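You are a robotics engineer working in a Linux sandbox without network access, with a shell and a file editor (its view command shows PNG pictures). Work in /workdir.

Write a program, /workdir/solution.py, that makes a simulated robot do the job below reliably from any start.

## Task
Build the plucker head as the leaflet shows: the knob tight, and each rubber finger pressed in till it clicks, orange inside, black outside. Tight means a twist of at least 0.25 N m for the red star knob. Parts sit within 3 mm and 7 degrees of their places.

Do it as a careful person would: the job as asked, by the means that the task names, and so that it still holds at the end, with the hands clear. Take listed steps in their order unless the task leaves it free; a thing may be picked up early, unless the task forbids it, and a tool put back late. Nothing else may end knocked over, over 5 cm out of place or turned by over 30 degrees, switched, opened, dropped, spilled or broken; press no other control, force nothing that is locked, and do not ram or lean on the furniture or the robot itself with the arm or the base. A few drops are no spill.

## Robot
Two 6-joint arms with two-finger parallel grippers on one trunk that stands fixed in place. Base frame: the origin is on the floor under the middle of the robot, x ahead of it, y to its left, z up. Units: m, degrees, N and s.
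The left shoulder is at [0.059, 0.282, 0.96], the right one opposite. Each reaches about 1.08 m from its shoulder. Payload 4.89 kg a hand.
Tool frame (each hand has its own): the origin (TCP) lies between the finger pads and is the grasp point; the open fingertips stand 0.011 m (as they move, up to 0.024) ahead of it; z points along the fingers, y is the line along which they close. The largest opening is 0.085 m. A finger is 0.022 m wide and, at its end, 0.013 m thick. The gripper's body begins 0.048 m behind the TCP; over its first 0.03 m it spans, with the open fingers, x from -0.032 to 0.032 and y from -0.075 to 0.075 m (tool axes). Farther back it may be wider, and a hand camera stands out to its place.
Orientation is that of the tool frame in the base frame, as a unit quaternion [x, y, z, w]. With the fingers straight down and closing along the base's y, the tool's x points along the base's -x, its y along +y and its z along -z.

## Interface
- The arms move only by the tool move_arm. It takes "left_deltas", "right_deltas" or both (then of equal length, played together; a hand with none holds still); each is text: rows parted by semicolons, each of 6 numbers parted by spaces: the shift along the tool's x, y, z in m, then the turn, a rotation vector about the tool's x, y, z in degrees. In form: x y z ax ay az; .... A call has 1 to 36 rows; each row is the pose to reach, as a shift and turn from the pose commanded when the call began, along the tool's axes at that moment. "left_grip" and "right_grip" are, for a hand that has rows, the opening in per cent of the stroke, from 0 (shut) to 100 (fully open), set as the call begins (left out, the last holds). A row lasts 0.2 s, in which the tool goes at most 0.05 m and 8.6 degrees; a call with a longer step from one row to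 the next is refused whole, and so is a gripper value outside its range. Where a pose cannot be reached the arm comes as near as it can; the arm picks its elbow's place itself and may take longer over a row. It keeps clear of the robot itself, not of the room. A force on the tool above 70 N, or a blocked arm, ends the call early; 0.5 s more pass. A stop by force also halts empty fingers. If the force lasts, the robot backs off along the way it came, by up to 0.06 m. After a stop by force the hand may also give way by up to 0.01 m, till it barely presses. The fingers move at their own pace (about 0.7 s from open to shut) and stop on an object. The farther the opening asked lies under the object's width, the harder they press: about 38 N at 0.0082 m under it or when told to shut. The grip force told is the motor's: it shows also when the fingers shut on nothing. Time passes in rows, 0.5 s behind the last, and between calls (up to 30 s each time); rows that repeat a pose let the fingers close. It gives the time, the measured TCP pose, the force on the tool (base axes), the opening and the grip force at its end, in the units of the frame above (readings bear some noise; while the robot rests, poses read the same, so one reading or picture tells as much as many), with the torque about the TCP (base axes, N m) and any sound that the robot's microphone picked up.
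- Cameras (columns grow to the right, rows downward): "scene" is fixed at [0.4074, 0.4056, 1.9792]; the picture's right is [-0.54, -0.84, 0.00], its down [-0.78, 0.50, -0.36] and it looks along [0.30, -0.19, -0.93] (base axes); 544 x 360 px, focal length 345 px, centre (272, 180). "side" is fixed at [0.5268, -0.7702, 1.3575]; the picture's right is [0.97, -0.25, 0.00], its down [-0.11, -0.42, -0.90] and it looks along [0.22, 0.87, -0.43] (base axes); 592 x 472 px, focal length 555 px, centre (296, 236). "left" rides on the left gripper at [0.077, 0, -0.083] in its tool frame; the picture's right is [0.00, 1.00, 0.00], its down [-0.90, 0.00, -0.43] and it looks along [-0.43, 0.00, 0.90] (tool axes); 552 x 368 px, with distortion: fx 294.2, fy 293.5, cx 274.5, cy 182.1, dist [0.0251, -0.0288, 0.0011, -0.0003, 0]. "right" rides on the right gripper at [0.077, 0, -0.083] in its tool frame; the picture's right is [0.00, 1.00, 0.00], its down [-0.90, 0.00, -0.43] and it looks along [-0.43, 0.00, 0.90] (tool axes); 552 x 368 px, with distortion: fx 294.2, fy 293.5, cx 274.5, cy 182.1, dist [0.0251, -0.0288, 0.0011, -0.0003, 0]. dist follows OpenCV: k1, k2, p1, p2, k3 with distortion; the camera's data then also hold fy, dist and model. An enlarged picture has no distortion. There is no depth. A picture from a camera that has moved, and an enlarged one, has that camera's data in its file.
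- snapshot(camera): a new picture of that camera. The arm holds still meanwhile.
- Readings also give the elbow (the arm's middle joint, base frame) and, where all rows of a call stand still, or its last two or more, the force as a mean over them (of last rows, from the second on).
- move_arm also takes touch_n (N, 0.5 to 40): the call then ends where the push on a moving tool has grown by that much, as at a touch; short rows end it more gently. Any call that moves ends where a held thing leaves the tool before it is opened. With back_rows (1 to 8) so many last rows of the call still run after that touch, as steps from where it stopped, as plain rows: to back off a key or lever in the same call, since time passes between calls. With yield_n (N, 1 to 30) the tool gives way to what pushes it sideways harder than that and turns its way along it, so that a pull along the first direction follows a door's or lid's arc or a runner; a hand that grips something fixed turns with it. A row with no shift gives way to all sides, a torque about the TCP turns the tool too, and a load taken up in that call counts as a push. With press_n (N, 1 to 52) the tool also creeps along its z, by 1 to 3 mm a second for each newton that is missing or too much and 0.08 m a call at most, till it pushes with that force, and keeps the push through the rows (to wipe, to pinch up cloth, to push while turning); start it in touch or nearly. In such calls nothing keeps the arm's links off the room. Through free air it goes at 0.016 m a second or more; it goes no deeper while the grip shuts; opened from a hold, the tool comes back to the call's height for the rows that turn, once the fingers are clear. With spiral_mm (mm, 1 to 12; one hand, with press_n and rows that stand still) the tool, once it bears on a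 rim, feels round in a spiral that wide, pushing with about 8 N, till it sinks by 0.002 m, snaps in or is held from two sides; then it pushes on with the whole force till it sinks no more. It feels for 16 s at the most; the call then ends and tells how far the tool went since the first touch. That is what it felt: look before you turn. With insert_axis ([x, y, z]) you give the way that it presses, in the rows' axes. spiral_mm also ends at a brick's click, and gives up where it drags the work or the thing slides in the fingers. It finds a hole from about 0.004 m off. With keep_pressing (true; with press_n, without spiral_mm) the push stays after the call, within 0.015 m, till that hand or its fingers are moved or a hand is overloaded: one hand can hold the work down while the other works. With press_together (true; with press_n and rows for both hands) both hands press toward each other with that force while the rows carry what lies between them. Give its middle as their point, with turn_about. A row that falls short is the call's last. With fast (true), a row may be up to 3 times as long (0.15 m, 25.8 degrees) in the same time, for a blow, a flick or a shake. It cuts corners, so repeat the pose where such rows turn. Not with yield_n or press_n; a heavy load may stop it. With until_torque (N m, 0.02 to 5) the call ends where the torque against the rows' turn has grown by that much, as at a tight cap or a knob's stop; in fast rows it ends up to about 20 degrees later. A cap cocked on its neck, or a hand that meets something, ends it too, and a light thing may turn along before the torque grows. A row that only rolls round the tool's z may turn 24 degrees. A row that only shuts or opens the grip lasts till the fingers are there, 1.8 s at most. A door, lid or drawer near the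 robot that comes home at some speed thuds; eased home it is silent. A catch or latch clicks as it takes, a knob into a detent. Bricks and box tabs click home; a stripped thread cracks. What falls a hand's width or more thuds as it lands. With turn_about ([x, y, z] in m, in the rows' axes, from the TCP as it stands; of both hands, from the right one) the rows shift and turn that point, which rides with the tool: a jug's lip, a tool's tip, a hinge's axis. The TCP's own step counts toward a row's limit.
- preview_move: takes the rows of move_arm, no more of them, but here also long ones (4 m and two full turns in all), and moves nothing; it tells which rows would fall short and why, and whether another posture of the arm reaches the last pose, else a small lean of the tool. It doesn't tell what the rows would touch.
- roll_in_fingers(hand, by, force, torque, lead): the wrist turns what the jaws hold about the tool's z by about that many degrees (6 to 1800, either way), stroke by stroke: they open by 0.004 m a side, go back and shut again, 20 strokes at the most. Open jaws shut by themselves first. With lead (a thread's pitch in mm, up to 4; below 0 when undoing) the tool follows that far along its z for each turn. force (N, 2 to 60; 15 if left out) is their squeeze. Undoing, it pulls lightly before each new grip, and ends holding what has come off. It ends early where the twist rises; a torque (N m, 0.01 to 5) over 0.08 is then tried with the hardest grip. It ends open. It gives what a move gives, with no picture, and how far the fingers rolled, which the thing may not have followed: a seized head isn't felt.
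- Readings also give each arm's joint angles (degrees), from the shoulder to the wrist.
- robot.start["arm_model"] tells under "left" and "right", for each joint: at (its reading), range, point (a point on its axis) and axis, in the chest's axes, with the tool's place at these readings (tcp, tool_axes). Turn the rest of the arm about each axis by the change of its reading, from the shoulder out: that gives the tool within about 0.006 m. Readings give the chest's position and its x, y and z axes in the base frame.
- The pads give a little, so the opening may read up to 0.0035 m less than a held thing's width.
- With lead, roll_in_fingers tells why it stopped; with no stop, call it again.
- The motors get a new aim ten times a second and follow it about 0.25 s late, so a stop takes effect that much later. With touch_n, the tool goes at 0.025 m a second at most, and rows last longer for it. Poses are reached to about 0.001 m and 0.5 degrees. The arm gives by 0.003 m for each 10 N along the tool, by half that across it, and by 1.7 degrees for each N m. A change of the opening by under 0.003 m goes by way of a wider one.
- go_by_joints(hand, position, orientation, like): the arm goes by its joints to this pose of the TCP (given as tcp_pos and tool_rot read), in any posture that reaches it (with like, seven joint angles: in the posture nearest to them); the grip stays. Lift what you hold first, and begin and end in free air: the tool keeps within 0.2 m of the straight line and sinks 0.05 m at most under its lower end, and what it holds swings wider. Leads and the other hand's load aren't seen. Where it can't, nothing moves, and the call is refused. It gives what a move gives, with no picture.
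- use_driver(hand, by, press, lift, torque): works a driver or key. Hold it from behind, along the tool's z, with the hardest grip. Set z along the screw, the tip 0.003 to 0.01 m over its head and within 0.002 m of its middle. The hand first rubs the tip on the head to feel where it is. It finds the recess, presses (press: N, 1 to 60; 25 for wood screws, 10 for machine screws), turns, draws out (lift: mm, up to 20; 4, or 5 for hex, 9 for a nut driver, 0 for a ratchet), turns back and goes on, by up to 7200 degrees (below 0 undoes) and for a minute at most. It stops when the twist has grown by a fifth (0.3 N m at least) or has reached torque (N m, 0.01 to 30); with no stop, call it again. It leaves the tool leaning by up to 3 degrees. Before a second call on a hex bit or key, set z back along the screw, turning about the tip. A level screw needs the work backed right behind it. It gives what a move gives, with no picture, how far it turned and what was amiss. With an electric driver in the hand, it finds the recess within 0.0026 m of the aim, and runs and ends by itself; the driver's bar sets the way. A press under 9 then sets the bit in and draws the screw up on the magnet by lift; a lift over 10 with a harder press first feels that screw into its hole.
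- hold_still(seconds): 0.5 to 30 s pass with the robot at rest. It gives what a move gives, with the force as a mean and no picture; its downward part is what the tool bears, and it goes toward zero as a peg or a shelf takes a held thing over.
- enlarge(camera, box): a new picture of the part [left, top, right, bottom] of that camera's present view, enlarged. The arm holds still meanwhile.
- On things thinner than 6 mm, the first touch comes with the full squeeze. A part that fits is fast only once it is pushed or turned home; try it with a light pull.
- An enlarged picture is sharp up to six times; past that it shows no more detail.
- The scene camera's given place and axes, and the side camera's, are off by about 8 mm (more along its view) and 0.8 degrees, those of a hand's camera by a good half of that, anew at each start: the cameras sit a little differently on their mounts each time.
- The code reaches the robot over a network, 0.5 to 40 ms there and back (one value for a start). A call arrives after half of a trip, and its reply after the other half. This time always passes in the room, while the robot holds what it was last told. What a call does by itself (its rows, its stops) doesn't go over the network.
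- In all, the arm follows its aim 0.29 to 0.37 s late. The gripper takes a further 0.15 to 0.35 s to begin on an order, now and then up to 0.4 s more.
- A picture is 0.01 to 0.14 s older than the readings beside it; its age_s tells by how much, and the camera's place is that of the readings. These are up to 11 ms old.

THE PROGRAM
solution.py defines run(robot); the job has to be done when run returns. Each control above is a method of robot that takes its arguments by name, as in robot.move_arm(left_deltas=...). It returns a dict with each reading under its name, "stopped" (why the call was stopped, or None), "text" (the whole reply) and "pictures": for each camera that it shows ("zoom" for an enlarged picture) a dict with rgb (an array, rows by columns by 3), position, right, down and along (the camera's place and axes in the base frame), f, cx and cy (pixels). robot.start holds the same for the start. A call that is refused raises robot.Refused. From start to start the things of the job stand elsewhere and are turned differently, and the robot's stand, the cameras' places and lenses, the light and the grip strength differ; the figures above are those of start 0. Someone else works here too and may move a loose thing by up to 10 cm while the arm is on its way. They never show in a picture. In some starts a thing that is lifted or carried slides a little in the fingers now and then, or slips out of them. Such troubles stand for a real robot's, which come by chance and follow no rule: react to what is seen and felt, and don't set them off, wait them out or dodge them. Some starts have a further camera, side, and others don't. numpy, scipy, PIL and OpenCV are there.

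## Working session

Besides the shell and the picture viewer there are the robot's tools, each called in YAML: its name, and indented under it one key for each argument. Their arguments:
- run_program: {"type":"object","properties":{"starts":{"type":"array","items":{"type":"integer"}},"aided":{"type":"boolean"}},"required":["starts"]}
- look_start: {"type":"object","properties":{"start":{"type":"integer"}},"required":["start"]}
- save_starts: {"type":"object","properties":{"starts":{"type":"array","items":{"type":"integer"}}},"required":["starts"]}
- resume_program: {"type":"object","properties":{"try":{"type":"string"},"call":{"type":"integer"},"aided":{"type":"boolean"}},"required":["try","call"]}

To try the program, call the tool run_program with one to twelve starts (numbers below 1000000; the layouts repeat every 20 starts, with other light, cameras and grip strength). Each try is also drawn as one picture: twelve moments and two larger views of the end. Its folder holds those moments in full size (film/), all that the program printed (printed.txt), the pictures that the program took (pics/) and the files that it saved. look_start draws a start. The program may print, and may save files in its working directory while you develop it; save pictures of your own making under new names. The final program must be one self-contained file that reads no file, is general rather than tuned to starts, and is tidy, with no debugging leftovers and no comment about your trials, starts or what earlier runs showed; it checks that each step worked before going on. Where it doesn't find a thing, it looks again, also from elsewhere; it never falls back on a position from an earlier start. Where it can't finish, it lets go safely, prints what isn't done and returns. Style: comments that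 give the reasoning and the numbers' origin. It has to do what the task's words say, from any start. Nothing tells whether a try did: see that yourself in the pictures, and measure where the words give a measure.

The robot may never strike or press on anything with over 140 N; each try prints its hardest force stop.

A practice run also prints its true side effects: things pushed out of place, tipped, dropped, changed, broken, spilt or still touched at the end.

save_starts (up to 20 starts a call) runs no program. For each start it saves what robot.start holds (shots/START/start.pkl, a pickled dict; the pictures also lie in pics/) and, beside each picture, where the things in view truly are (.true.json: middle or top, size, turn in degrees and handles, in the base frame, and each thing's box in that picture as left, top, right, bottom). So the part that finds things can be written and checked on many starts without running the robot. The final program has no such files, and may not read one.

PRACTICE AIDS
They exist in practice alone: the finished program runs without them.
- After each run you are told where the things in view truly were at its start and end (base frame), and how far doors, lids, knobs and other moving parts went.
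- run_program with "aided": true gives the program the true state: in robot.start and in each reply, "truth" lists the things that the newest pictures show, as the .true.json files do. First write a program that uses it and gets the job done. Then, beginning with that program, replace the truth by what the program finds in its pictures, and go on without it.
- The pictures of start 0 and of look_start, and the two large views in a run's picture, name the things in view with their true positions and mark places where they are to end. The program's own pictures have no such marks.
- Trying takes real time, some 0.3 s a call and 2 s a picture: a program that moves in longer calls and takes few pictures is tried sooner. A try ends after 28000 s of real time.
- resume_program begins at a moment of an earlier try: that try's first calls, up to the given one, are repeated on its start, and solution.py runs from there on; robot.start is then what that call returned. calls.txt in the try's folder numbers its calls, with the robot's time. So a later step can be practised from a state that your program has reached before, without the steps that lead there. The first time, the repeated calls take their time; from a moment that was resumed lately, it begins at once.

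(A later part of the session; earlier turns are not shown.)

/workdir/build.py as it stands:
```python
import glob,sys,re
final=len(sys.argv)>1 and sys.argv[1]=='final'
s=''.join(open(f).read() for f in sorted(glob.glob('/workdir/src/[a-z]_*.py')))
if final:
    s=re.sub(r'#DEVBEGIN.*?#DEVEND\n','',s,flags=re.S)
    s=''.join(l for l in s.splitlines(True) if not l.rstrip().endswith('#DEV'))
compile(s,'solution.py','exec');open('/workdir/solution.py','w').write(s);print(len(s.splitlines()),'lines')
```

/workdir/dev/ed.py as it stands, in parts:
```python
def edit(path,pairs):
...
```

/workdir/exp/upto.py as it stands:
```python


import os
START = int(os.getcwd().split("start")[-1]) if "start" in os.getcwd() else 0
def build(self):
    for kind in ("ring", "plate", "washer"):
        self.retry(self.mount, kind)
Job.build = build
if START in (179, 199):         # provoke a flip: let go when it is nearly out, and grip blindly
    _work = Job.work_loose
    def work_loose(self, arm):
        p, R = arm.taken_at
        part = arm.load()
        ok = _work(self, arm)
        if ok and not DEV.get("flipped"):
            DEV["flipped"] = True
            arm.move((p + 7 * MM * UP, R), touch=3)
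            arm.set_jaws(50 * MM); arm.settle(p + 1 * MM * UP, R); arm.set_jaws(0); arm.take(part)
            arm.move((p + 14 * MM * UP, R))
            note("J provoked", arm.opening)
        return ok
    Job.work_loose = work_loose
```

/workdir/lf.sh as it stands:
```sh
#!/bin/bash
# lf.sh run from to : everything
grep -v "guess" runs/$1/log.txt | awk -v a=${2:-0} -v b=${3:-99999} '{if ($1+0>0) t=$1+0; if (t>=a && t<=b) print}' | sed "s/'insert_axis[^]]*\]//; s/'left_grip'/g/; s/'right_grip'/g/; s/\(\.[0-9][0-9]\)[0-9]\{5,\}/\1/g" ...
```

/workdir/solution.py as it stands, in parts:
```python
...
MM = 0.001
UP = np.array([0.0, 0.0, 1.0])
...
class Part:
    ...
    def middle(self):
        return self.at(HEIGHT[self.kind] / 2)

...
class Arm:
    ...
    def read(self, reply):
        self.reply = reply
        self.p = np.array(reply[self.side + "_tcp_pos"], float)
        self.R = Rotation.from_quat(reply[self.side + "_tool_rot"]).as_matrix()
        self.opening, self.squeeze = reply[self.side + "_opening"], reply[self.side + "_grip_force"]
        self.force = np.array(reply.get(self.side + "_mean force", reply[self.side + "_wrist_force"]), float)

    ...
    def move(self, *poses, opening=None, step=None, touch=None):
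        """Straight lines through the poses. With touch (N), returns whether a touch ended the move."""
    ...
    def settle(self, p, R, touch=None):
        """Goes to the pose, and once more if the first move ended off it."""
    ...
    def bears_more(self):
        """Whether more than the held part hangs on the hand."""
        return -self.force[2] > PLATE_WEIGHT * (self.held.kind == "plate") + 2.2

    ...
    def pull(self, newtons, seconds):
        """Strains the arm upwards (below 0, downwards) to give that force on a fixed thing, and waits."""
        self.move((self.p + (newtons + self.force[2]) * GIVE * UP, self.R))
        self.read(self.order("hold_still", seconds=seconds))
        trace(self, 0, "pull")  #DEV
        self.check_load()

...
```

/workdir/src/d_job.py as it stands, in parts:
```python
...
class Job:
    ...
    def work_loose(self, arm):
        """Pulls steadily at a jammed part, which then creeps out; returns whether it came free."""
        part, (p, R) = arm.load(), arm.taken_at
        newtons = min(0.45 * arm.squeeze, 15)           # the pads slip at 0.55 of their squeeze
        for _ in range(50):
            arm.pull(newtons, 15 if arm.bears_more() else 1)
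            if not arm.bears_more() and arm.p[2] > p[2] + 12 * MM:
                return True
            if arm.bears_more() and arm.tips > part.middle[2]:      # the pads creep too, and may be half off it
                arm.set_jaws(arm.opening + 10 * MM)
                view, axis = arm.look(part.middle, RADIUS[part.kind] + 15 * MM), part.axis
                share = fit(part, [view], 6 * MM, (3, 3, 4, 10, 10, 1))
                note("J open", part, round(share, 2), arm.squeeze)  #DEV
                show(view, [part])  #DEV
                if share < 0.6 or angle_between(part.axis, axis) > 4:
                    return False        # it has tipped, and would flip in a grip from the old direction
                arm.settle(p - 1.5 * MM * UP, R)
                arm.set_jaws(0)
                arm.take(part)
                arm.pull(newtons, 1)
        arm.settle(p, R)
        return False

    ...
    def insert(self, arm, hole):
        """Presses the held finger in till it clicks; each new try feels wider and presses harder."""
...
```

run_program:
  starts: [19,39,59,79,99,119,179,199]
  aided: true

```text
start 19: the program ran to its end; ended at 649 s after 208 calls; force stops 1, the hardest at 70 N; side effects: none; picture: runs/045_start19/film.png
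truly, at the start (base frame, m): plucker hub middle [0.747, 0.02, 0.891], turned -90.0 degrees; blue seal ring middle [0.704, 0.521, 0.846], turned -148.0 degrees; white finger plate middle [0.832, 0.325, 0.859], turned -70.0 degrees; brass washer middle [0.648, 0.341, 0.849], turned -150.0 degrees; red star knob middle [0.63, 0.193, 0.853], turned 70.0 degrees; black rubber finger middle [0.751, -0.118, 0.888], turned 155.0 degrees; black rubber finger middle [0.624, -0.231, 0.888], turned 53.0 degrees; black rubber finger middle [0.625, -0.334, 0.888], turned -1.0 degrees; black rubber finger middle [0.67, -0.09, 0.888], turned 101.0 degrees; black rubber finger middle [0.825, -0.36, 0.894], turned 139.0 degrees; black rubber finger middle [0.816, -0.092, 0.888], turned 99.0 degrees; black rubber finger middle [0.857, 0.013, 0.888], turned 93.0 degrees; black rubber finger middle [0.824, -0.3, 0.894], turned -90.0 degrees; orange rubber finger middle [0.642, -0.158, 0.888], turned -80.0 degrees; orange rubber finger middle [0.634, -0.035, 0.888], turned 104.0 degrees; orange rubber finger middle [0.845, -0.476, 0.888], turned -43.0 degrees
truly, at the end (base frame, m): plucker hub middle [0.747, 0.02, 0.891], turned -90.0 degrees; blue seal ring middle [0.747, 0.021, 0.882], turned 168.0 degrees; white finger plate middle [0.746, 0.021, 0.904], turned -90.0 degrees; brass washer middle [0.748, 0.02, 0.923], turned 127.0 degrees; red star knob middle [0.628, 0.195, 0.85], turned 76.0 degrees; black rubber finger middle [0.751, -0.118, 0.888], turned 155.0 degrees; black rubber finger middle [0.624, -0.231, 0.888], turned 53.0 degrees; black rubber finger middle [0.625, -0.334, 0.888], turned -1.0 degrees; black rubber finger middle [0.67, -0.09, 0.888], turned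 101.0 degrees; black rubber finger middle [0.825, -0.36, 0.894], turned 139.0 degrees; black rubber finger middle [0.816, -0.092, 0.888], turned 99.0 degrees; black rubber finger middle [0.748, 0.16, 0.889], turned 100.0 degrees; black rubber finger middle [0.824, -0.3, 0.894], turned -90.0 degrees; orange rubber finger middle [0.642, -0.158, 0.888], turned -80.0 degrees; orange rubber finger middle [0.634, -0.035, 0.888], turned 104.0 degrees; orange rubber finger middle [0.845, -0.476, 0.888], turned -43.0 degrees
The plucker head is built.

start 39: the program ran to its end; ended at 552 s after 215 calls; force stops 0; side effects: none; picture: runs/045_start39/film.png
truly, at the start (base frame, m): plucker hub middle [0.747, 0.02, 0.891], turned -90.0 degrees; blue seal ring middle [0.704, 0.521, 0.846], turned -148.0 degrees; white finger plate middle [0.832, 0.325, 0.859], turned -70.0 degrees; brass washer middle [0.648, 0.341, 0.849], turned -150.0 degrees; red star knob middle [0.63, 0.193, 0.853], turned 70.0 degrees; black rubber finger middle [0.751, -0.118, 0.888], turned 155.0 degrees; black rubber finger middle [0.624, -0.231, 0.888], turned 53.0 degrees; black rubber finger middle [0.625, -0.334, 0.888], turned -1.0 degrees; black rubber finger middle [0.67, -0.09, 0.888], turned 101.0 degrees; black rubber finger middle [0.825, -0.36, 0.894], turned 139.0 degrees; black rubber finger middle [0.816, -0.092, 0.888], turned 99.0 degrees; black rubber finger middle [0.857, 0.013, 0.888], turned 93.0 degrees; black rubber finger middle [0.824, -0.3, 0.894], turned -90.0 degrees; orange rubber finger middle [0.642, -0.158, 0.888], turned -80.0 degrees; orange rubber finger middle [0.634, -0.035, 0.888], turned 104.0 degrees; orange rubber finger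 middle [0.845, -0.476, 0.888], turned -43.0 degrees
truly, at the end (base frame, m): plucker hub middle [0.747, 0.02, 0.891], turned -90.0 degrees; blue seal ring middle [0.747, 0.02, 0.882], turned 167.0 degrees; white finger plate middle [0.747, 0.019, 0.904], turned -90.0 degrees; brass washer middle [0.747, 0.021, 0.923], turned -172.0 degrees; red star knob middle [0.629, 0.194, 0.853], turned 73.0 degrees; black rubber finger middle [0.751, -0.118, 0.888], turned 155.0 degrees; black rubber finger middle [0.624, -0.231, 0.888], turned 53.0 degrees; black rubber finger middle [0.625, -0.334, 0.888], turned -1.0 degrees; black rubber finger middle [0.67, -0.09, 0.888], turned 101.0 degrees; black rubber finger middle [0.825, -0.36, 0.894], turned 139.0 degrees; black rubber finger middle [0.816, -0.092, 0.888], turned 99.0 degrees; black rubber finger middle [0.747, 0.162, 0.889], turned 100.0 degrees; black rubber finger middle [0.824, -0.3, 0.894], turned -90.0 degrees; orange rubber finger middle [0.642, -0.158, 0.888], turned -80.0 degrees; orange rubber finger middle [0.634, -0.035, 0.888], turned 104.0 degrees; orange rubber finger middle [0.845, -0.476, 0.888], turned -43.0 degrees
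something came up with the washer part
The plucker head is built.

start 59: the program ran to its end; ended at 464 s after 207 calls; force stops 0; side effects: none; picture: runs/045_start59/film.png
truly, at the start (base frame, m): plucker hub middle [0.747, 0.02, 0.891], turned -90.0 degrees; blue seal ring middle [0.704, 0.521, 0.846], turned -148.0 degrees; white finger plate middle [0.832, 0.325, 0.859], turned -70.0 degrees; brass washer middle [0.648, 0.341, 0.849], turned -150.0 degrees; red star knob middle [0.63, 0.193, 0.853], turned 70.0 degrees; black rubber finger middle [0.751, -0.118, 0.888], turned 155.0 degrees; black rubber finger middle [0.624, -0.231, 0.888], turned 53.0 degrees; black rubber finger middle [0.625, -0.334, 0.888], turned -1.0 degrees; black rubber finger middle [0.67, -0.09, 0.888], turned 101.0 degrees; black rubber finger middle [0.825, -0.36, 0.894], turned 139.0 degrees; black rubber finger middle [0.816, -0.092, 0.888], turned 99.0 degrees; black rubber finger middle [0.857, 0.013, 0.888], turned 93.0 degrees; black rubber finger middle [0.824, -0.3, 0.894], turned -90.0 degrees; orange rubber finger middle [0.642, -0.158, 0.888], turned -80.0 degrees; orange rubber finger middle [0.634, -0.035, 0.888], turned 104.0 degrees; orange rubber finger middle [0.845, -0.476, 0.888], turned -43.0 degrees
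truly, at the end (base frame, m): plucker hub middle [0.747, 0.02, 0.891], turned -90.0 degrees; blue seal ring middle [0.747, 0.021, 0.882], turned 168.0 degrees; white finger plate middle [0.747, 0.02, 0.904], turned -90.0 degrees; brass washer middle [0.748, 0.02, 0.923], turned -168.0 degrees; red star knob middle [0.63, 0.194, 0.853], turned 73.0 degrees; black rubber finger middle [0.751, -0.118, 0.888], turned 155.0 degrees; black rubber finger middle [0.624, -0.231, 0.888], turned 53.0 degrees; black rubber finger middle [0.625, -0.334, 0.888], turned -1.0 degrees; black rubber finger middle [0.67, -0.09, 0.888], turned 101.0 degrees; black rubber finger middle [0.825, -0.36, 0.894], turned 139.0 degrees; black rubber finger middle [0.816, -0.092, 0.888], turned 99.0 degrees; black rubber finger middle [0.747, 0.161, 0.889], turned 100.0 degrees; black rubber finger middle [0.824, -0.3, 0.894], turned -90.0 degrees; orange rubber finger middle [0.642, -0.158, 0.888], turned -80.0 degrees; orange rubber finger middle [0.634, -0.035, 0.888], turned 104.0 degrees; orange rubber finger middle [0.845, -0.476, 0.888], turned -43.0 degrees
something came up with the washer part
The plucker head is built.

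start 79: the program ran to its end; ended at 578 s after 239 calls; force stops 0; side effects: none; picture: runs/045_start79/film.png
truly, at the start (base frame, m): plucker hub middle [0.747, 0.02, 0.891], turned -90.0 degrees; blue seal ring middle [0.704, 0.521, 0.846], turned -148.0 degrees; white finger plate middle [0.832, 0.325, 0.859], turned -70.0 degrees; brass washer middle [0.648, 0.341, 0.849], turned -150.0 degrees; red star knob middle [0.63, 0.193, 0.853], turned 70.0 degrees; black rubber finger middle [0.751, -0.118, 0.888], turned 155.0 degrees; black rubber finger middle [0.624, -0.231, 0.888], turned 53.0 degrees; black rubber finger middle [0.625, -0.334, 0.888], turned -1.0 degrees; black rubber finger middle [0.67, -0.09, 0.888], turned 101.0 degrees; black rubber finger middle [0.825, -0.36, 0.894], turned 139.0 degrees; black rubber finger middle [0.816, -0.092, 0.888], turned 99.0 degrees; black rubber finger middle [0.857, 0.013, 0.888], turned 93.0 degrees; black rubber finger middle [0.824, -0.3, 0.894], turned -90.0 degrees; orange rubber finger middle [0.642, -0.158, 0.888], turned -80.0 degrees; orange rubber finger middle [0.634, -0.035, 0.888], turned 104.0 degrees; orange rubber finger middle [0.845, -0.476, 0.888], turned -43.0 degrees
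truly, at the end (base frame, m): plucker hub middle [0.747, 0.02, 0.891], turned -90.0 degrees; blue seal ring middle [0.747, 0.019, 0.882], turned 168.0 degrees; white finger plate middle [0.746, 0.02, 0.904], turned -90.0 degrees; brass washer middle [0.747, 0.02, 0.923], turned 106.0 degrees; red star knob middle [0.632, 0.195, 0.853], turned 75.0 degrees; black rubber finger middle [0.751, -0.118, 0.888], turned 155.0 degrees; black rubber finger middle [0.624, -0.231, 0.888], turned 53.0 degrees; black rubber finger middle [0.625, -0.334, 0.888], turned -1.0 degrees; black rubber finger middle [0.67, -0.09, 0.888], turned 101.0 degrees; black rubber finger middle [0.825, -0.36, 0.894], turned 139.0 degrees; black rubber finger middle [0.816, -0.092, 0.888], turned 99.0 degrees; black rubber finger middle [0.747, 0.158, 0.889], turned 100.0 degrees; black rubber finger middle [0.824, -0.3, 0.894], turned -90.0 degrees; orange rubber finger middle [0.642, -0.158, 0.888], turned -80.0 degrees; orange rubber finger middle [0.634, -0.035, 0.888], turned 104.0 degrees; orange rubber finger middle [0.845, -0.476, 0.888], turned -43.0 degrees
something came up with the washer part
The plucker head is built.

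start 99: the program ran to its end; ended at 416 s after 175 calls; force stops 0; side effects: none; picture: runs/045_start99/film.png
truly, at the start (base frame, m): plucker hub middle [0.747, 0.02, 0.891], turned -90.0 degrees; blue seal ring middle [0.704, 0.521, 0.846], turned -148.0 degrees; white finger plate middle [0.832, 0.325, 0.859], turned -70.0 degrees; brass washer middle [0.648, 0.341, 0.849], turned -150.0 degrees; red star knob middle [0.63, 0.193, 0.853], turned 70.0 degrees; black rubber finger middle [0.751, -0.118, 0.888], turned 155.0 degrees; black rubber finger middle [0.624, -0.231, 0.888], turned 53.0 degrees; black rubber finger middle [0.625, -0.334, 0.888], turned -1.0 degrees; black rubber finger middle [0.67, -0.09, 0.888], turned 101.0 degrees; black rubber finger middle [0.825, -0.36, 0.894], turned 139.0 degrees; black rubber finger middle [0.816, -0.092, 0.888], turned 99.0 degrees; black rubber finger middle [0.857, 0.013, 0.888], turned 93.0 degrees; black rubber finger middle [0.824, -0.3, 0.894], turned -90.0 degrees; orange rubber finger middle [0.642, -0.158, 0.888], turned -80.0 degrees; orange rubber finger middle [0.634, -0.035, 0.888], turned 104.0 degrees; orange rubber finger middle [0.845, -0.476, 0.888], turned -43.0 degrees
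truly, at the end (base frame, m): plucker hub middle [0.747, 0.02, 0.891], turned -90.0 degrees; blue seal ring middle [0.746, 0.02, 0.882], turned 168.0 degrees; white finger plate middle [0.747, 0.02, 0.904], turned -90.0 degrees; brass washer middle [0.747, 0.02, 0.923], turned 129.0 degrees; red star knob middle [0.629, 0.194, 0.853], turned 73.0 degrees; black rubber finger middle [0.751, -0.118, 0.888], turned 155.0 degrees; black rubber finger middle [0.624, -0.231, 0.888], turned 53.0 degrees; black rubber finger middle [0.625, -0.334, 0.888], turned -1.0 degrees; black rubber finger middle [0.67, -0.09, 0.888], turned 101.0 degrees; black rubber finger middle [0.825, -0.36, 0.894], turned 139.0 degrees; black rubber finger middle [0.816, -0.092, 0.888], turned 99.0 degrees; black rubber finger middle [0.747, 0.16, 0.889], turned 100.0 degrees; black rubber finger middle [0.824, -0.3, 0.894], turned -90.0 degrees; orange rubber finger middle [0.642, -0.158, 0.888], turned -80.0 degrees; orange rubber finger middle [0.634, -0.035, 0.888], turned 104.0 degrees; orange rubber finger middle [0.845, -0.476, 0.888], turned -43.0 degrees
The plucker head is built.

start 119: the program ran to its end; ended at 494 s after 187 calls; force stops 0; side effects: none; picture: runs/045_start119/film.png
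truly, at the start (base frame, m): plucker hub middle [0.747, 0.02, 0.891], turned -90.0 degrees; blue seal ring middle [0.704, 0.521, 0.846], turned -148.0 degrees; white finger plate middle [0.832, 0.325, 0.859], turned -70.0 degrees; brass washer middle [0.648, 0.341, 0.849], turned -150.0 degrees; red star knob middle [0.63, 0.193, 0.853], turned 70.0 degrees; black rubber finger middle [0.751, -0.118, 0.888], turned 155.0 degrees; black rubber finger middle [0.624, -0.231, 0.888], turned 53.0 degrees; black rubber finger middle [0.625, -0.334, 0.888], turned -1.0 degrees; black rubber finger middle [0.67, -0.09, 0.888], turned 101.0 degrees; black rubber finger middle [0.825, -0.36, 0.894], turned 139.0 degrees; black rubber finger middle [0.816, -0.092, 0.888], turned 99.0 degrees; black rubber finger middle [0.857, 0.013, 0.888], turned 93.0 degrees; black rubber finger middle [0.824, -0.3, 0.894], turned -90.0 degrees; orange rubber finger middle [0.642, -0.158, 0.888], turned -80.0 degrees; orange rubber finger middle [0.634, -0.035, 0.888], turned 104.0 degrees; orange rubber finger middle [0.845, -0.476, 0.888], turned -43.0 degrees
truly, at the end (base frame, m): plucker hub middle [0.747, 0.02, 0.891], turned -90.0 degrees; blue seal ring middle [0.748, 0.02, 0.882], turned 168.0 degrees; white finger plate middle [0.748, 0.02, 0.904], turned -90.0 degrees; brass washer middle [0.748, 0.02, 0.923], turned 128.0 degrees; red star knob middle [0.63, 0.194, 0.853], turned 72.0 degrees; black rubber finger middle [0.751, -0.118, 0.888], turned 155.0 degrees; black rubber finger middle [0.624, -0.231, 0.888], turned 53.0 degrees; black rubber finger middle [0.625, -0.334, 0.888], turned -1.0 degrees; black rubber finger middle [0.67, -0.09, 0.888], turned 101.0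 degrees; black rubber finger middle [0.825, -0.36, 0.894], turned 139.0 degrees; black rubber finger middle [0.816, -0.092, 0.888], turned 99.0 degrees; black rubber finger middle [0.745, 0.16, 0.889], turned 100.0 degrees; black rubber finger middle [0.824, -0.3, 0.894], turned -90.0 degrees; orange rubber finger middle [0.642, -0.158, 0.888], turned -80.0 degrees; orange rubber finger middle [0.634, -0.035, 0.888], turned 104.0 degrees; orange rubber finger middle [0.845, -0.476, 0.888], turned -43.0 degrees
The plucker head is built.

start 179: the program ran to its end; ended at 445 s after 198 calls; force stops 0; side effects: none; picture: runs/045_start179/film.png
truly, at the start (base frame, m): plucker hub middle [0.747, 0.02, 0.891], turned -90.0 degrees; blue seal ring middle [0.704, 0.521, 0.846], turned -148.0 degrees; white finger plate middle [0.832, 0.325, 0.859], turned -70.0 degrees; brass washer middle [0.648, 0.341, 0.849], turned -150.0 degrees; red star knob middle [0.63, 0.193, 0.853], turned 70.0 degrees; black rubber finger middle [0.751, -0.118, 0.888], turned 155.0 degrees; black rubber finger middle [0.624, -0.231, 0.888], turned 53.0 degrees; black rubber finger middle [0.625, -0.334, 0.888], turned -1.0 degrees; black rubber finger middle [0.67, -0.09, 0.888], turned 101.0 degrees; black rubber finger middle [0.825, -0.36, 0.894], turned 139.0 degrees; black rubber finger middle [0.816, -0.092, 0.888], turned 99.0 degrees; black rubber finger middle [0.857, 0.013, 0.888], turned 93.0 degrees; black rubber finger middle [0.824, -0.3, 0.894], turned -90.0 degrees; orange rubber finger middle [0.642, -0.158, 0.888], turned -80.0 degrees; orange rubber finger middle [0.634, -0.035, 0.888], turned 104.0 degrees; orange rubber finger middle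 [0.845, -0.476, 0.888], turned -43.0 degrees
truly, at the end (base frame, m): plucker hub middle [0.747, 0.02, 0.891], turned -90.0 degrees; blue seal ring middle [0.748, 0.02, 0.882], turned 167.0 degrees; white finger plate middle [0.747, 0.02, 0.904], turned -90.0 degrees; brass washer middle [0.747, 0.019, 0.923], turned 171.0 degrees; red star knob middle [0.629, 0.194, 0.853], turned 72.0 degrees; black rubber finger middle [0.751, -0.118, 0.888], turned 155.0 degrees; black rubber finger middle [0.624, -0.231, 0.888], turned 53.0 degrees; black rubber finger middle [0.625, -0.334, 0.888], turned -1.0 degrees; black rubber finger middle [0.67, -0.09, 0.888], turned 101.0 degrees; black rubber finger middle [0.825, -0.36, 0.894], turned 139.0 degrees; black rubber finger middle [0.816, -0.092, 0.888], turned 99.0 degrees; black rubber finger middle [0.747, 0.158, 0.889], turned 98.0 degrees; black rubber finger middle [0.824, -0.3, 0.894], turned -90.0 degrees; orange rubber finger middle [0.642, -0.158, 0.888], turned -80.0 degrees; orange rubber finger middle [0.634, -0.035, 0.888], turned 104.0 degrees; orange rubber finger middle [0.845, -0.476, 0.888], turned -43.0 degrees
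something came up with the washer part
The plucker head is built.

start 199: the program ran to its end; ended at 567 s after 250 calls; force stops 0; side effects: none; picture: runs/045_start199/film.png
truly, at the start (base frame, m): plucker hub middle [0.747, 0.02, 0.891], turned -90.0 degrees; blue seal ring middle [0.704, 0.521, 0.846], turned -148.0 degrees; white finger plate middle [0.832, 0.325, 0.859], turned -70.0 degrees; brass washer middle [0.648, 0.341, 0.849], turned -150.0 degrees; red star knob middle [0.63, 0.193, 0.853], turned 70.0 degrees; black rubber finger middle [0.751, -0.118, 0.888], turned 155.0 degrees; black rubber finger middle [0.624, -0.231, 0.888], turned 53.0 degrees; black rubber finger middle [0.625, -0.334, 0.888], turned -1.0 degrees; black rubber finger middle [0.67, -0.09, 0.888], turned 101.0 degrees; black rubber finger middle [0.825, -0.36, 0.894], turned 139.0 degrees; black rubber finger middle [0.816, -0.092, 0.888], turned 99.0 degrees; black rubber finger middle [0.857, 0.013, 0.888], turned 93.0 degrees; black rubber finger middle [0.824, -0.3, 0.894], turned -90.0 degrees; orange rubber finger middle [0.642, -0.158, 0.888], turned -80.0 degrees; orange rubber finger middle [0.634, -0.035, 0.888], turned 104.0 degrees; orange rubber finger middle [0.845, -0.476, 0.888], turned -43.0 degrees
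truly, at the end (base frame, m): plucker hub middle [0.747, 0.02, 0.891], turned -90.0 degrees; blue seal ring middle [0.748, 0.02, 0.882], turned 168.0 degrees; white finger plate middle [0.747, 0.02, 0.904], turned -90.0 degrees; brass washer middle [0.747, 0.02, 0.923], turned -108.0 degrees; red star knob middle [0.63, 0.194, 0.853], turned 72.0 degrees; black rubber finger middle [0.751, -0.118, 0.888], turned 155.0 degrees; black rubber finger middle [0.624, -0.231, 0.888], turned 53.0 degrees; black rubber finger middle [0.625, -0.334, 0.888], turned -1.0 degrees; black rubber finger middle [0.67, -0.09, 0.888], turned 101.0 degrees; black rubber finger middle [0.825, -0.36, 0.894], turned 139.0 degrees; black rubber finger middle [0.816, -0.092, 0.888], turned 99.0 degrees; black rubber finger middle [0.749, 0.159, 0.889], turned 100.0 degrees; black rubber finger middle [0.824, -0.3, 0.894], turned -90.0 degrees; orange rubber finger middle [0.642, -0.158, 0.888], turned -80.0 degrees; orange rubber finger middle [0.634, -0.035, 0.888], turned 104.0 degrees; orange rubber finger middle [0.845, -0.476, 0.888], turned -43.0 degrees
something came up with the washer part
The plucker head is built.
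```

```bash
cd /workdir && for s in 19 39 59 79 99 119 179 199; do echo "== $s"; grep -E " J |MISHAP|last look left washer|fed washer|in hand washer|passed its limit" runs/045_start$s/log.txt | sed 's/washer //; s/yaw [-0-9.]* //; s/helper.*//' | cut -c1-130; done
```

```text
== 19
 154.4 last look left [649.  341.6 845.2] tilt 1.4 0.82 [0.01 0.   0.42] cost 1.00
 414.8 J open [649.6 341.3 847.9] tilt 1.3 0.68 0.10
 525.6    . l n=0 pull p=[648.3 342.4 869.6] F=[-1.3  2.  -9. ] T=[0.05, 0.06, 0.11] o=36.1 stopped (right hand): the force on the
 626.8 in hand as is 0.21 opening 35.90
 629.9 in hand as is 0.65 opening 35.90
 636.9 fed [747.4  20.7 921.5] tilt 0.2 [-0.26  0.09  2.66]
== 39
 152.5 last look left [647.5 341.  844.5] tilt 1.2 0.77 [0.16 0.07 0.21] cost 0.90
 461.2 J open [645.3 340.3 843.8] tilt 1.6 0.12 0.30
 469.8 MISHAP something came up with the part
 518.6 last look left [627.7 339.6 839.6] tilt 0.9 0.85 [-0.34 -0.18  0.45] cost 1.10
 530.1 in hand as is 0.88 opening 36.10
 533.7 in hand as is 0.73 opening 36.10
 539.7 fed [745.7  20.5 917.9] tilt 0.2 [-0.24  0.72 -0.48]
== 59
 145.4 last look left [648.1 342.  845. ] tilt 0.8 0.78 [-0.34 -0.19  0.  ] cost 0.80
 303.9 J open [649.4 342.5 847.2] tilt 3.9 0.74 0.00
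 377.4 J open [651.5 340.8 846.5] tilt 3.4 0.06 0.10
 385.8 MISHAP something came up with the part
 434.6 last look left [631.5 342.9 845.7] tilt 21.3 0.74 [ 0.26  0.25 -0.36] cost 1.40
 445.3 in hand as is 0.51 opening 36.20
 447.9 in hand as is 0.80 opening 36.20
 452.7 fed [748.   21.4 918.5] tilt 0.3 [ 0.66 -0.03 -0.06]
== 79
 150.6 last look left [647.5 341.3 844.7] tilt 1.1 0.77 [-0.07  0.29  0.11] cost 0.80
 329.2 J open [646.4 343.1 848.1] tilt 1.1 0.77 0.00
 407.4 J open [648.2 343.9 852.4] tilt 11.8 0.42 0.00
 417.0 MISHAP something came up with the part
 464.8 last look left [649.5 343.  857.9] tilt 30.1 0.75 [ 0.09 -0.14 -0.19] cost 1.10
 554.4 in hand as is 0.51 opening 35.60
 558.1 in hand as is 0.63 opening 35.60
 565.1 fed [746.4  20.2 918.2] tilt 0.1 [ 0.08  0.47 -0.61]
== 99
 144.7 last look left [648.8 342.1 845.2] tilt 0.9 0.72 [-0.46  0.74 -0.06] cost 0.90
 319.8 J open [649.  343.  848.4] tilt 2.6 0.74 0.00
 393.4 in hand as is 0.85 opening 36.00
 397.4 in hand as is 0.62 opening 36.00
 404.3 fed [748.   20.4 923.5] tilt 0.3 [-0.09  0.26  4.72]
== 119
 152.4 last look left [647.9 340.7 845.1] tilt 1.4 0.83 [-0.3  -0.09  0.65] cost 0.80
 344.4 J open [648.5 340.9 848.8] tilt 3.5 0.78 0.00
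 472.4 in hand as is 0.87 opening 36.00
 476.6 in hand as is 0.57 opening 36.00
 481.3 fed [746.9  19.6 922.7] tilt 0.2 [ 0.56 -0.08  3.89]
== 179
 153.2 last look left [647.8 340.8 844.7] tilt 1.2 0.78 [-0.06 -0.02 -0.34] cost 0.80
 344.5 J open [648.  341.  850.1] tilt 6.1 0.74 0.00
 352.9 MISHAP something came up with the part
 405.3 last look left [642.4 340.2 849.5] tilt 21.7 0.82 [ 0.53  0.47 -1.09] cost 0.80
 416.6 in hand as is 0.73 opening 35.80
 419.1 in hand as is 0.83 opening 35.80
 433.2 fed [746.6  19.3 918.9] tilt 0.8 [-0.21 -0.51  0.1 ]
== 199
 159.9 last look left [648.1 340.7 844.5] tilt 1.0 0.77 [-0.3   0.01 -0.17] cost 0.80
 352.3 J open [648.6 340.6 847.8] tilt 3.0 0.80 0.00
 361.9 MISHAP something came up with the part
 412.2 last look left [649.1 340.3 848.3] tilt 1.0 0.78 [0.23 0.18 0.1 ] cost 1.20
 504.5 J open [646.7 339.8 850.6] tilt 2.2 0.72 0.10
 528.1 J provoked 0.04
 541.4 in hand as is 0.74 opening 36.00
 545.0 in hand as is 0.83 opening 36.00
 554.2 fed [747.9  19.1 918.5] tilt 0.1 [ 0.51 -0.42 -0.21]
```

```bash
cd /workdir && (./lf.sh 045_start39 405 462 105; ./lf.sh 045_start59 335 378 105; ./lf.sh 045_start79 365 408 105; ./lf.sh 045_start179 305 345 105;  ./lf.sh 045_start19 505 627 105) | grep -v "n=2  p"
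```

```text
 409.3    . l n=0 pull p=[647.6 340.2 872.4] F=[  4.3   0.8 -10.7] T=[0.0, -0.1, 0.06] o=36.2  
 425.9    . l n=0 pull p=[647.6 340.2 872.8] F=[ 4.1  0.8 -9.9] T=[-0.04, -0.11, 0.03] o=36.2  
 442.5    . l n=0 pull p=[647.6 340.1 872.8] F=[ 4.   0.7 -9. ] T=[0.03, -0.15, 0.05] o=36.2  
 459.0    . l n=0 pull p=[647.  340.  876.2] F=[ 2.3  0.3 -5.3] T=[0.01, -0.01, 0.0] o=36.2  
 461.2    . l n=1 {g: 54.35} p=[647.6 340.6 875.9] F=[-0.1  0.1 -0.1] T=[0.0, 0.02, -0.02] o=46.3  
 461.2 J open washer [645.3 340.3 843.8] tilt 1.6 yaw 0.2 0.12 0.30
 343.3    . l n=0 pull p=[648.7 341.6 869.2] F=[  5.5  -2.4 -14. ] T=[-0.07, -0.13, 0.0] o=35.9  
 359.8    . l n=0 pull p=[648.6 341.5 869.9] F=[  5.1  -2.  -12.7] T=[-0.03, -0.1, 0.0] o=35.9  
 376.2    . l n=0 pull p=[648.4 341.3 876.2] F=[ 1.4 -0.1 -4.4] T=[0.0, -0.03, 0.0] o=35.9  
 377.4    . l n=1 {g: 54.00} p=[648.7 342.3 876.6] F=[-0.1  0.2 -0.3] T=[0.01, -0.01, 0.01] o=45.7  
 377.4 J open washer [651.5 340.8 846.5] tilt 3.4 yaw -0.0 0.06 0.10
 369.1    . l n=0 pull p=[647.1 341.9 868.9] F=[  3.    0.5 -10.2] T=[-0.02, -0.06, 0.04] o=35.9  
 385.7    . l n=0 pull p=[647.3 342.1 872.7] F=[-0.1  1.9 -6.9] T=[0.08, 0.16, 0.14] o=35.9  
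 402.3    . l n=0 pull p=[646.6 342.9 877. ] F=[-1.   3.9 -0.3] T=[0.17, 0.22, 0.23] o=36.7  
 404.8    . l n=0 pull p=[646.8 343.3 878.1] F=[ 0.4  5.1 -5.3] T=[0.12, 0.09, 0.09] o=36.7  
 407.4    . l n=1 {g: 54.94} p=[647.  343.4 878.3] F=[ 0.3  0.  -0.2] T=[0.0, -0.03, 0.02] o=46.5  
 407.4 J open washer [648.2 343.9 852.4] tilt 11.8 yaw 0.2 0.42 0.00
 309.4    . l n=0 pull p=[647.8 339.7 871. ] F=[  4.5   0.3 -12.3] T=[-0.02, -0.09, 0.09] o=35.9  
 325.9    . l n=0 pull p=[647.7 339.9 871.5] F=[  3.9  -1.9 -13.6] T=[-0.08, -0.09, 0.08] o=35.9  
 342.5    . l n=0 pull p=[647.1 340.1 875.7] F=[  4.7  -1.4 -10.8] T=[0.02, 0.18, -0.21] o=35.9  
 344.5    . l n=1 {g: 54.00} p=[646.8 339.9 876. ] F=[ 1.1 -0.3 -0.8] T=[0.03, -0.01, 0.02] o=46.1  
 344.5 J open washer [648.  341.  850.1] tilt 6.1 yaw 0.3 0.74 0.00
 519.9    . l n=0 pull p=[647.  342.5 870.4] F=[-0.6  0.1 -5.8] T=[0.05, 0.12, 0.0] o=36.1  
 525.6    . l n=0 pull p=[648.3 342.4 869.6] F=[-1.3  2.  -9. ] T=[0.05, 0.06, 0.11] o=36.1 stopped (righ
 542.2    . l n=0 pull p=[647.8 342.2 869.5] F=[ 0.4 -0.2 -3. ] T=[0.06, 0.15, 0.06] o=36.1  ['stops so f
 558.8    . l n=0 pull p=[647.7 342.2 869.8] F=[ 0.3 -0.4 -5.7] T=[0.08, 0.26, 0.04] o=36.1  ['stops so f
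 575.3    . l n=0 pull p=[647.8 342.3 871.5] F=[-0.4  0.4 -6.2] T=[0.02, 0.16, 0.01] o=36.1  ['stops so f
 591.9    . l n=0 pull p=[648.1 342.2 873.7] F=[-0.1  0.4 -3.9] T=[-0.02, -0.07, 0.0] o=36.1  ['stops so 
 608.5    . l n=0 pull p=[647.9 342.1 876.2] F=[0.4 0.  1.2] T=[0.01, -0.05, -0.01] o=35.9  ['stops so fa
 611.0    . l n=0 pull p=[647.9 342.1 877.9] F=[-0.1  0.2 -0.6] T=[0.01, 0.02, 0.01] o=35.9  ['stops so f
 613.6    . l n=0 pull p=[647.8 342.2 880.9] F=[ 0.1  0.2 -0.8] T=[-0.02, 0.0, 0.0] o=35.9  ['stops so fa
 615.0    . r n=4  p=[720.1 245.9 989.1] F=[-1.2 -0.1 -1.3] T=[-0.03, 0.0, 0.0] o=0.2  ['stops so far: 1,
 617.6    . r n=4  p=[635.8 156.8 990.5] F=[ 1.3 -0.2  0.6] T=[-0.02, 0.03, -0.03] o=0.2  ['stops so far:
 622.6    . r n=22  p=[ 449.6 -549.2 1151.1] F=[-0.5 -0.6  0.2] T=[0.03, 0.0, 0.01] o=0.2  ['stops so far
 622.6 inward 30 30 [23.62 24.93 23.8 ]
 625.3    . l n=10  p=[792.6 325.5 894.2] F=[ 0.   0.  -0.7] T=[0.0, -0.03, -0.01] o=35.9  ['stops so far
 626.8    . l n=4  p=[792.  324.4 988.3] F=[ 1.  -0.3 -0.7] T=[0.0, 0.02, 0.0] o=35.9  ['stops so far: 1,
 626.8 in hand washer as is 0.21 opening 35.90
 626.8      taken 0.00 0.90 [ 1.    1.53 -1.73] [ 0.28  8.36 -0.28]
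 626.8 delivery left washer [747.7  20.6 918.8] tilt 0.1 yaw -89.9 cost 0.00 spin 21
```

```bash
cd /workdir && python3 - <<'EOF'
import sys
sys.path.insert(0,'dev')
from ed import edit
edit('src/d_job.py',[
('''            arm.pull(newtons, 15 if arm.bears_more() else 1)
            if not arm.bears_more() and arm.p[2] > p[2] + 12 * MM:
                return True
            if arm.bears_more() and arm.tips > part.middle[2]:      # the pads creep too, and may be half off it
''','''            before = arm.p[2]
            arm.pull(newtons, 15 if arm.bears_more() else 1)
            if not arm.bears_more() and arm.p[2] > p[2] + 12 * MM:
                return True
            # The pads creep too. Once they may be half off it they take it anew, unless it is just giving way.
            if arm.bears_more() and arm.tips > part.middle[2] and arm.p[2] < before + 1 * MM:
'''),
])
EOF
python3 - <<'EOF'
s=open('/workdir/exp/upto.py').read()
s=s.replace("if START in (179, 199):","if START in (179, 199, 219):").replace("arm.move((p + 7 * MM * UP, R), touch=3)","p = p + [4 * MM, 0, 0]; arm.settle(np.r_[p[:2], arm.p[2]], R); arm.move((p + 7 * MM * UP, R), touch=3)").replace("arm.settle(p + 1 * MM * UP, R)","arm.settle(p + 0 * MM * UP, R)")
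open('/workdir/exp/upto.py','w').write(s)
EOF
python3 build.py && cat exp/upto.py >> solution.py
```

```text
1727 lines
```

run_program:
  starts: [39,59,79,179,199,219]
  aided: true

```text
start 39: the program ran to its end; ended at 553 s after 195 calls; force stops 0; side effects: none; picture: runs/046_start39/film.png
truly, at the start (base frame, m): plucker hub middle [0.747, 0.02, 0.891], turned -90.0 degrees; blue seal ring middle [0.704, 0.521, 0.846], turned -148.0 degrees; white finger plate middle [0.832, 0.325, 0.859], turned -70.0 degrees; brass washer middle [0.648, 0.341, 0.849], turned -150.0 degrees; red star knob middle [0.63, 0.193, 0.853], turned 70.0 degrees; black rubber finger middle [0.751, -0.118, 0.888], turned 155.0 degrees; black rubber finger middle [0.624, -0.231, 0.888], turned 53.0 degrees; black rubber finger middle [0.625, -0.334, 0.888], turned -1.0 degrees; black rubber finger middle [0.67, -0.09, 0.888], turned 101.0 degrees; black rubber finger middle [0.825, -0.36, 0.894], turned 139.0 degrees; black rubber finger middle [0.816, -0.092, 0.888], turned 99.0 degrees; black rubber finger middle [0.857, 0.013, 0.888], turned 93.0 degrees; black rubber finger middle [0.824, -0.3, 0.894], turned -90.0 degrees; orange rubber finger middle [0.642, -0.158, 0.888], turned -80.0 degrees; orange rubber finger middle [0.634, -0.035, 0.888], turned 104.0 degrees; orange rubber finger middle [0.845, -0.476, 0.888], turned -43.0 degrees
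truly, at the end (base frame, m): plucker hub middle [0.747, 0.02, 0.891], turned -90.0 degrees; blue seal ring middle [0.747, 0.021, 0.882], turned 167.0 degrees; white finger plate middle [0.746, 0.021, 0.904], turned -90.0 degrees; brass washer middle [0.747, 0.021, 0.923], turned 127.0 degrees; red star knob middle [0.629, 0.194, 0.853], turned 72.0 degrees; black rubber finger middle [0.751, -0.118, 0.888], turned 155.0 degrees; black rubber finger middle [0.624, -0.231, 0.888], turned 53.0 degrees; black rubber finger middle [0.625, -0.334, 0.888], turned -1.0 degrees; black rubber finger middle [0.67, -0.09, 0.888], turned 101.0 degrees; black rubber finger middle [0.825, -0.36, 0.894], turned 139.0 degrees; black rubber finger middle [0.816, -0.092, 0.888], turned 99.0 degrees; black rubber finger middle [0.746, 0.16, 0.889], turned 100.0 degrees; black rubber finger middle [0.824, -0.3, 0.894], turned -90.0 degrees; orange rubber finger middle [0.642, -0.158, 0.888], turned -80.0 degrees; orange rubber finger middle [0.634, -0.035, 0.888], turned 104.0 degrees; orange rubber finger middle [0.845, -0.476, 0.888], turned -43.0 degrees
The plucker head is built.

start 59: the program ran to its end; ended at 445 s after 178 calls; force stops 0; side effects: none; picture: runs/046_start59/film.png
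truly, at the start (base frame, m): plucker hub middle [0.747, 0.02, 0.891], turned -90.0 degrees; blue seal ring middle [0.704, 0.521, 0.846], turned -148.0 degrees; white finger plate middle [0.832, 0.325, 0.859], turned -70.0 degrees; brass washer middle [0.648, 0.341, 0.849], turned -150.0 degrees; red star knob middle [0.63, 0.193, 0.853], turned 70.0 degrees; black rubber finger middle [0.751, -0.118, 0.888], turned 155.0 degrees; black rubber finger middle [0.624, -0.231, 0.888], turned 53.0 degrees; black rubber finger middle [0.625, -0.334, 0.888], turned -1.0 degrees; black rubber finger middle [0.67, -0.09, 0.888], turned 101.0 degrees; black rubber finger middle [0.825, -0.36, 0.894], turned 139.0 degrees; black rubber finger middle [0.816, -0.092, 0.888], turned 99.0 degrees; black rubber finger middle [0.857, 0.013, 0.888], turned 93.0 degrees; black rubber finger middle [0.824, -0.3, 0.894], turned -90.0 degrees; orange rubber finger middle [0.642, -0.158, 0.888], turned -80.0 degrees; orange rubber finger middle [0.634, -0.035, 0.888], turned 104.0 degrees; orange rubber finger middle [0.845, -0.476, 0.888], turned -43.0 degrees
truly, at the end (base frame, m): plucker hub middle [0.747, 0.02, 0.891], turned -90.0 degrees; blue seal ring middle [0.747, 0.021, 0.882], turned 167.0 degrees; white finger plate middle [0.746, 0.02, 0.904], turned -90.0 degrees; brass washer middle [0.747, 0.02, 0.923], turned 127.0 degrees; red star knob middle [0.629, 0.194, 0.853], turned 73.0 degrees; black rubber finger middle [0.751, -0.118, 0.888], turned 155.0 degrees; black rubber finger middle [0.624, -0.231, 0.888], turned 53.0 degrees; black rubber finger middle [0.625, -0.334, 0.888], turned -1.0 degrees; black rubber finger middle [0.67, -0.09, 0.888], turned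 101.0 degrees; black rubber finger middle [0.825, -0.36, 0.894], turned 139.0 degrees; black rubber finger middle [0.816, -0.092, 0.888], turned 99.0 degrees; black rubber finger middle [0.747, 0.16, 0.889], turned 100.0 degrees; black rubber finger middle [0.824, -0.3, 0.894], turned -90.0 degrees; orange rubber finger middle [0.642, -0.158, 0.888], turned -80.0 degrees; orange rubber finger middle [0.634, -0.035, 0.888], turned 104.0 degrees; orange rubber finger middle [0.845, -0.476, 0.888], turned -43.0 degrees
The plucker head is built.

start 79: the program ran to its end; ended at 451 s after 184 calls; force stops 0; side effects: none; picture: runs/046_start79/film.png
truly, at the start (base frame, m): plucker hub middle [0.747, 0.02, 0.891], turned -90.0 degrees; blue seal ring middle [0.704, 0.521, 0.846], turned -148.0 degrees; white finger plate middle [0.832, 0.325, 0.859], turned -70.0 degrees; brass washer middle [0.648, 0.341, 0.849], turned -150.0 degrees; red star knob middle [0.63, 0.193, 0.853], turned 70.0 degrees; black rubber finger middle [0.751, -0.118, 0.888], turned 155.0 degrees; black rubber finger middle [0.624, -0.231, 0.888], turned 53.0 degrees; black rubber finger middle [0.625, -0.334, 0.888], turned -1.0 degrees; black rubber finger middle [0.67, -0.09, 0.888], turned 101.0 degrees; black rubber finger middle [0.825, -0.36, 0.894], turned 139.0 degrees; black rubber finger middle [0.816, -0.092, 0.888], turned 99.0 degrees; black rubber finger middle [0.857, 0.013, 0.888], turned 93.0 degrees; black rubber finger middle [0.824, -0.3, 0.894], turned -90.0 degrees; orange rubber finger middle [0.642, -0.158, 0.888], turned -80.0 degrees; orange rubber finger middle [0.634, -0.035, 0.888], turned 104.0 degrees; orange rubber finger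 middle [0.845, -0.476, 0.888], turned -43.0 degrees
truly, at the end (base frame, m): plucker hub middle [0.747, 0.02, 0.891], turned -90.0 degrees; blue seal ring middle [0.746, 0.02, 0.882], turned 168.0 degrees; white finger plate middle [0.746, 0.02, 0.904], turned -90.0 degrees; brass washer middle [0.747, 0.02, 0.923], turned 125.0 degrees; red star knob middle [0.631, 0.194, 0.853], turned 74.0 degrees; black rubber finger middle [0.751, -0.118, 0.888], turned 155.0 degrees; black rubber finger middle [0.624, -0.231, 0.888], turned 53.0 degrees; black rubber finger middle [0.625, -0.334, 0.888], turned -1.0 degrees; black rubber finger middle [0.67, -0.09, 0.888], turned 101.0 degrees; black rubber finger middle [0.825, -0.36, 0.894], turned 139.0 degrees; black rubber finger middle [0.816, -0.092, 0.888], turned 99.0 degrees; black rubber finger middle [0.746, 0.159, 0.889], turned 100.0 degrees; black rubber finger middle [0.824, -0.3, 0.894], turned -90.0 degrees; orange rubber finger middle [0.642, -0.158, 0.888], turned -80.0 degrees; orange rubber finger middle [0.634, -0.035, 0.888], turned 104.0 degrees; orange rubber finger middle [0.845, -0.476, 0.888], turned -43.0 degrees
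The plucker head is built.

start 179: the program ran to its end; ended at 1240 s after 803 calls; force stops 0; side effects: none; picture: runs/046_start179/film.png
truly, at the start (base frame, m): plucker hub middle [0.747, 0.02, 0.891], turned -90.0 degrees; blue seal ring middle [0.704, 0.521, 0.846], turned -148.0 degrees; white finger plate middle [0.832, 0.325, 0.859], turned -70.0 degrees; brass washer middle [0.648, 0.341, 0.849], turned -150.0 degrees; red star knob middle [0.63, 0.193, 0.853], turned 70.0 degrees; black rubber finger middle [0.751, -0.118, 0.888], turned 155.0 degrees; black rubber finger middle [0.624, -0.231, 0.888], turned 53.0 degrees; black rubber finger middle [0.625, -0.334, 0.888], turned -1.0 degrees; black rubber finger middle [0.67, -0.09, 0.888], turned 101.0 degrees; black rubber finger middle [0.825, -0.36, 0.894], turned 139.0 degrees; black rubber finger middle [0.816, -0.092, 0.888], turned 99.0 degrees; black rubber finger middle [0.857, 0.013, 0.888], turned 93.0 degrees; black rubber finger middle [0.824, -0.3, 0.894], turned -90.0 degrees; orange rubber finger middle [0.642, -0.158, 0.888], turned -80.0 degrees; orange rubber finger middle [0.634, -0.035, 0.888], turned 104.0 degrees; orange rubber finger middle [0.845, -0.476, 0.888], turned -43.0 degrees
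truly, at the end (base frame, m): plucker hub middle [0.747, 0.02, 0.891], turned -90.0 degrees; blue seal ring middle [0.747, 0.019, 0.882], turned 169.0 degrees; white finger plate middle [0.747, 0.02, 0.904], turned -90.0 degrees; brass washer middle [0.744, 0.012, 0.936], turned 158.0 degrees; red star knob middle [0.631, 0.194, 0.853], turned 76.0 degrees; black rubber finger middle [0.751, -0.118, 0.888], turned 155.0 degrees; black rubber finger middle [0.624, -0.231, 0.888], turned 53.0 degrees; black rubber finger middle [0.625, -0.334, 0.888], turned -1.0 degrees; black rubber finger middle [0.67, -0.09, 0.888], turned 101.0 degrees; black rubber finger middle [0.825, -0.36, 0.894], turned 139.0 degrees; black rubber finger middle [0.816, -0.092, 0.888], turned 99.0 degrees; black rubber finger middle [0.747, 0.16, 0.889], turned 108.0 degrees; black rubber finger middle [0.824, -0.3, 0.894], turned -90.0 degrees; orange rubber finger middle [0.642, -0.158, 0.888], turned -80.0 degrees; orange rubber finger middle [0.634, -0.035, 0.888], turned 104.0 degrees; orange rubber finger middle [0.845, -0.476, 0.888], turned -43.0 degrees
the washer part left the left hand
the washer is nowhere to be seen
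the washer is nowhere to be seen
the washer is nowhere to be seen
the washer is nowhere to be seen
the washer is nowhere to be seen
the washer is nowhere to be seen
the washer is nowhere to be seen
Giving up after 8 tries. Not done: washer, knob, 4 orange finger(s), 8 black finger(s)

start 199: the program ran to its end; ended at 536 s after 232 calls; force stops 0; side effects: none; picture: runs/046_start199/film.png
truly, at the start (base frame, m): plucker hub middle [0.747, 0.02, 0.891], turned -90.0 degrees; blue seal ring middle [0.704, 0.521, 0.846], turned -148.0 degrees; white finger plate middle [0.832, 0.325, 0.859], turned -70.0 degrees; brass washer middle [0.648, 0.341, 0.849], turned -150.0 degrees; red star knob middle [0.63, 0.193, 0.853], turned 70.0 degrees; black rubber finger middle [0.751, -0.118, 0.888], turned 155.0 degrees; black rubber finger middle [0.624, -0.231, 0.888], turned 53.0 degrees; black rubber finger middle [0.625, -0.334, 0.888], turned -1.0 degrees; black rubber finger middle [0.67, -0.09, 0.888], turned 101.0 degrees; black rubber finger middle [0.825, -0.36, 0.894], turned 139.0 degrees; black rubber finger middle [0.816, -0.092, 0.888], turned 99.0 degrees; black rubber finger middle [0.857, 0.013, 0.888], turned 93.0 degrees; black rubber finger middle [0.824, -0.3, 0.894], turned -90.0 degrees; orange rubber finger middle [0.642, -0.158, 0.888], turned -80.0 degrees; orange rubber finger middle [0.634, -0.035, 0.888], turned 104.0 degrees; orange rubber finger middle [0.845, -0.476, 0.888], turned -43.0 degrees
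truly, at the end (base frame, m): plucker hub middle [0.747, 0.02, 0.891], turned -90.0 degrees; blue seal ring middle [0.747, 0.021, 0.882], turned 168.0 degrees; white finger plate middle [0.748, 0.019, 0.904], turned -90.0 degrees; brass washer middle [0.748, 0.02, 0.923], turned 160.0 degrees; red star knob middle [0.629, 0.194, 0.853], turned 71.0 degrees; black rubber finger middle [0.751, -0.118, 0.888], turned 155.0 degrees; black rubber finger middle [0.624, -0.231, 0.888], turned 53.0 degrees; black rubber finger middle [0.625, -0.334, 0.888], turned -1.0 degrees; black rubber finger middle [0.67, -0.09, 0.888], turned 101.0 degrees; black rubber finger middle [0.825, -0.36, 0.894], turned 139.0 degrees; black rubber finger middle [0.816, -0.092, 0.888], turned 99.0 degrees; black rubber finger middle [0.747, 0.16, 0.889], turned 100.0 degrees; black rubber finger middle [0.824, -0.3, 0.894], turned -90.0 degrees; orange rubber finger middle [0.642, -0.158, 0.888], turned -80.0 degrees; orange rubber finger middle [0.634, -0.035, 0.888], turned 104.0 degrees; orange rubber finger middle [0.845, -0.476, 0.888], turned -43.0 degrees
the washer part left the left hand
The plucker head is built.

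start 219: the program ran to its end; ended at 589 s after 267 calls; force stops 1, the hardest at 70 N; side effects: none; picture: runs/046_start219/film.png
truly, at the start (base frame, m): plucker hub middle [0.747, 0.02, 0.891], turned -90.0 degrees; blue seal ring middle [0.704, 0.521, 0.846], turned -148.0 degrees; white finger plate middle [0.832, 0.325, 0.859], turned -70.0 degrees; brass washer middle [0.648, 0.341, 0.849], turned -150.0 degrees; red star knob middle [0.63, 0.193, 0.853], turned 70.0 degrees; black rubber finger middle [0.751, -0.118, 0.888], turned 155.0 degrees; black rubber finger middle [0.624, -0.231, 0.888], turned 53.0 degrees; black rubber finger middle [0.625, -0.334, 0.888], turned -1.0 degrees; black rubber finger middle [0.67, -0.09, 0.888], turned 101.0 degrees; black rubber finger middle [0.825, -0.36, 0.894], turned 139.0 degrees; black rubber finger middle [0.816, -0.092, 0.888], turned 99.0 degrees; black rubber finger middle [0.857, 0.013, 0.888], turned 93.0 degrees; black rubber finger middle [0.824, -0.3, 0.894], turned -90.0 degrees; orange rubber finger middle [0.642, -0.158, 0.888], turned -80.0 degrees; orange rubber finger middle [0.634, -0.035, 0.888], turned 104.0 degrees; orange rubber finger middle [0.845, -0.476, 0.888], turned -43.0 degrees
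truly, at the end (base frame, m): plucker hub middle [0.747, 0.02, 0.891], turned -90.0 degrees; blue seal ring middle [0.747, 0.021, 0.882], turned 168.0 degrees; white finger plate middle [0.747, 0.021, 0.904], turned -90.0 degrees; brass washer middle [0.747, 0.02, 0.923], turned 158.0 degrees; red star knob middle [0.629, 0.195, 0.853], turned 77.0 degrees; black rubber finger middle [0.751, -0.118, 0.888], turned 155.0 degrees; black rubber finger middle [0.624, -0.231, 0.888], turned 53.0 degrees; black rubber finger middle [0.625, -0.334, 0.888], turned -1.0 degrees; black rubber finger middle [0.67, -0.09, 0.888], turned 101.0 degrees; black rubber finger middle [0.825, -0.36, 0.894], turned 139.0 degrees; black rubber finger middle [0.816, -0.092, 0.888], turned 99.0 degrees; black rubber finger middle [0.745, 0.161, 0.889], turned 100.0 degrees; black rubber finger middle [0.824, -0.3, 0.894], turned -90.0 degrees; orange rubber finger middle [0.642, -0.158, 0.888], turned -80.0 degrees; orange rubber finger middle [0.634, -0.035, 0.888], turned 104.0 degrees; orange rubber finger middle [0.845, -0.476, 0.888], turned -43.0 degrees
the washer turned on edge in the jaws
the jaws did not close on the washer part alone
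The plucker head is built.
```

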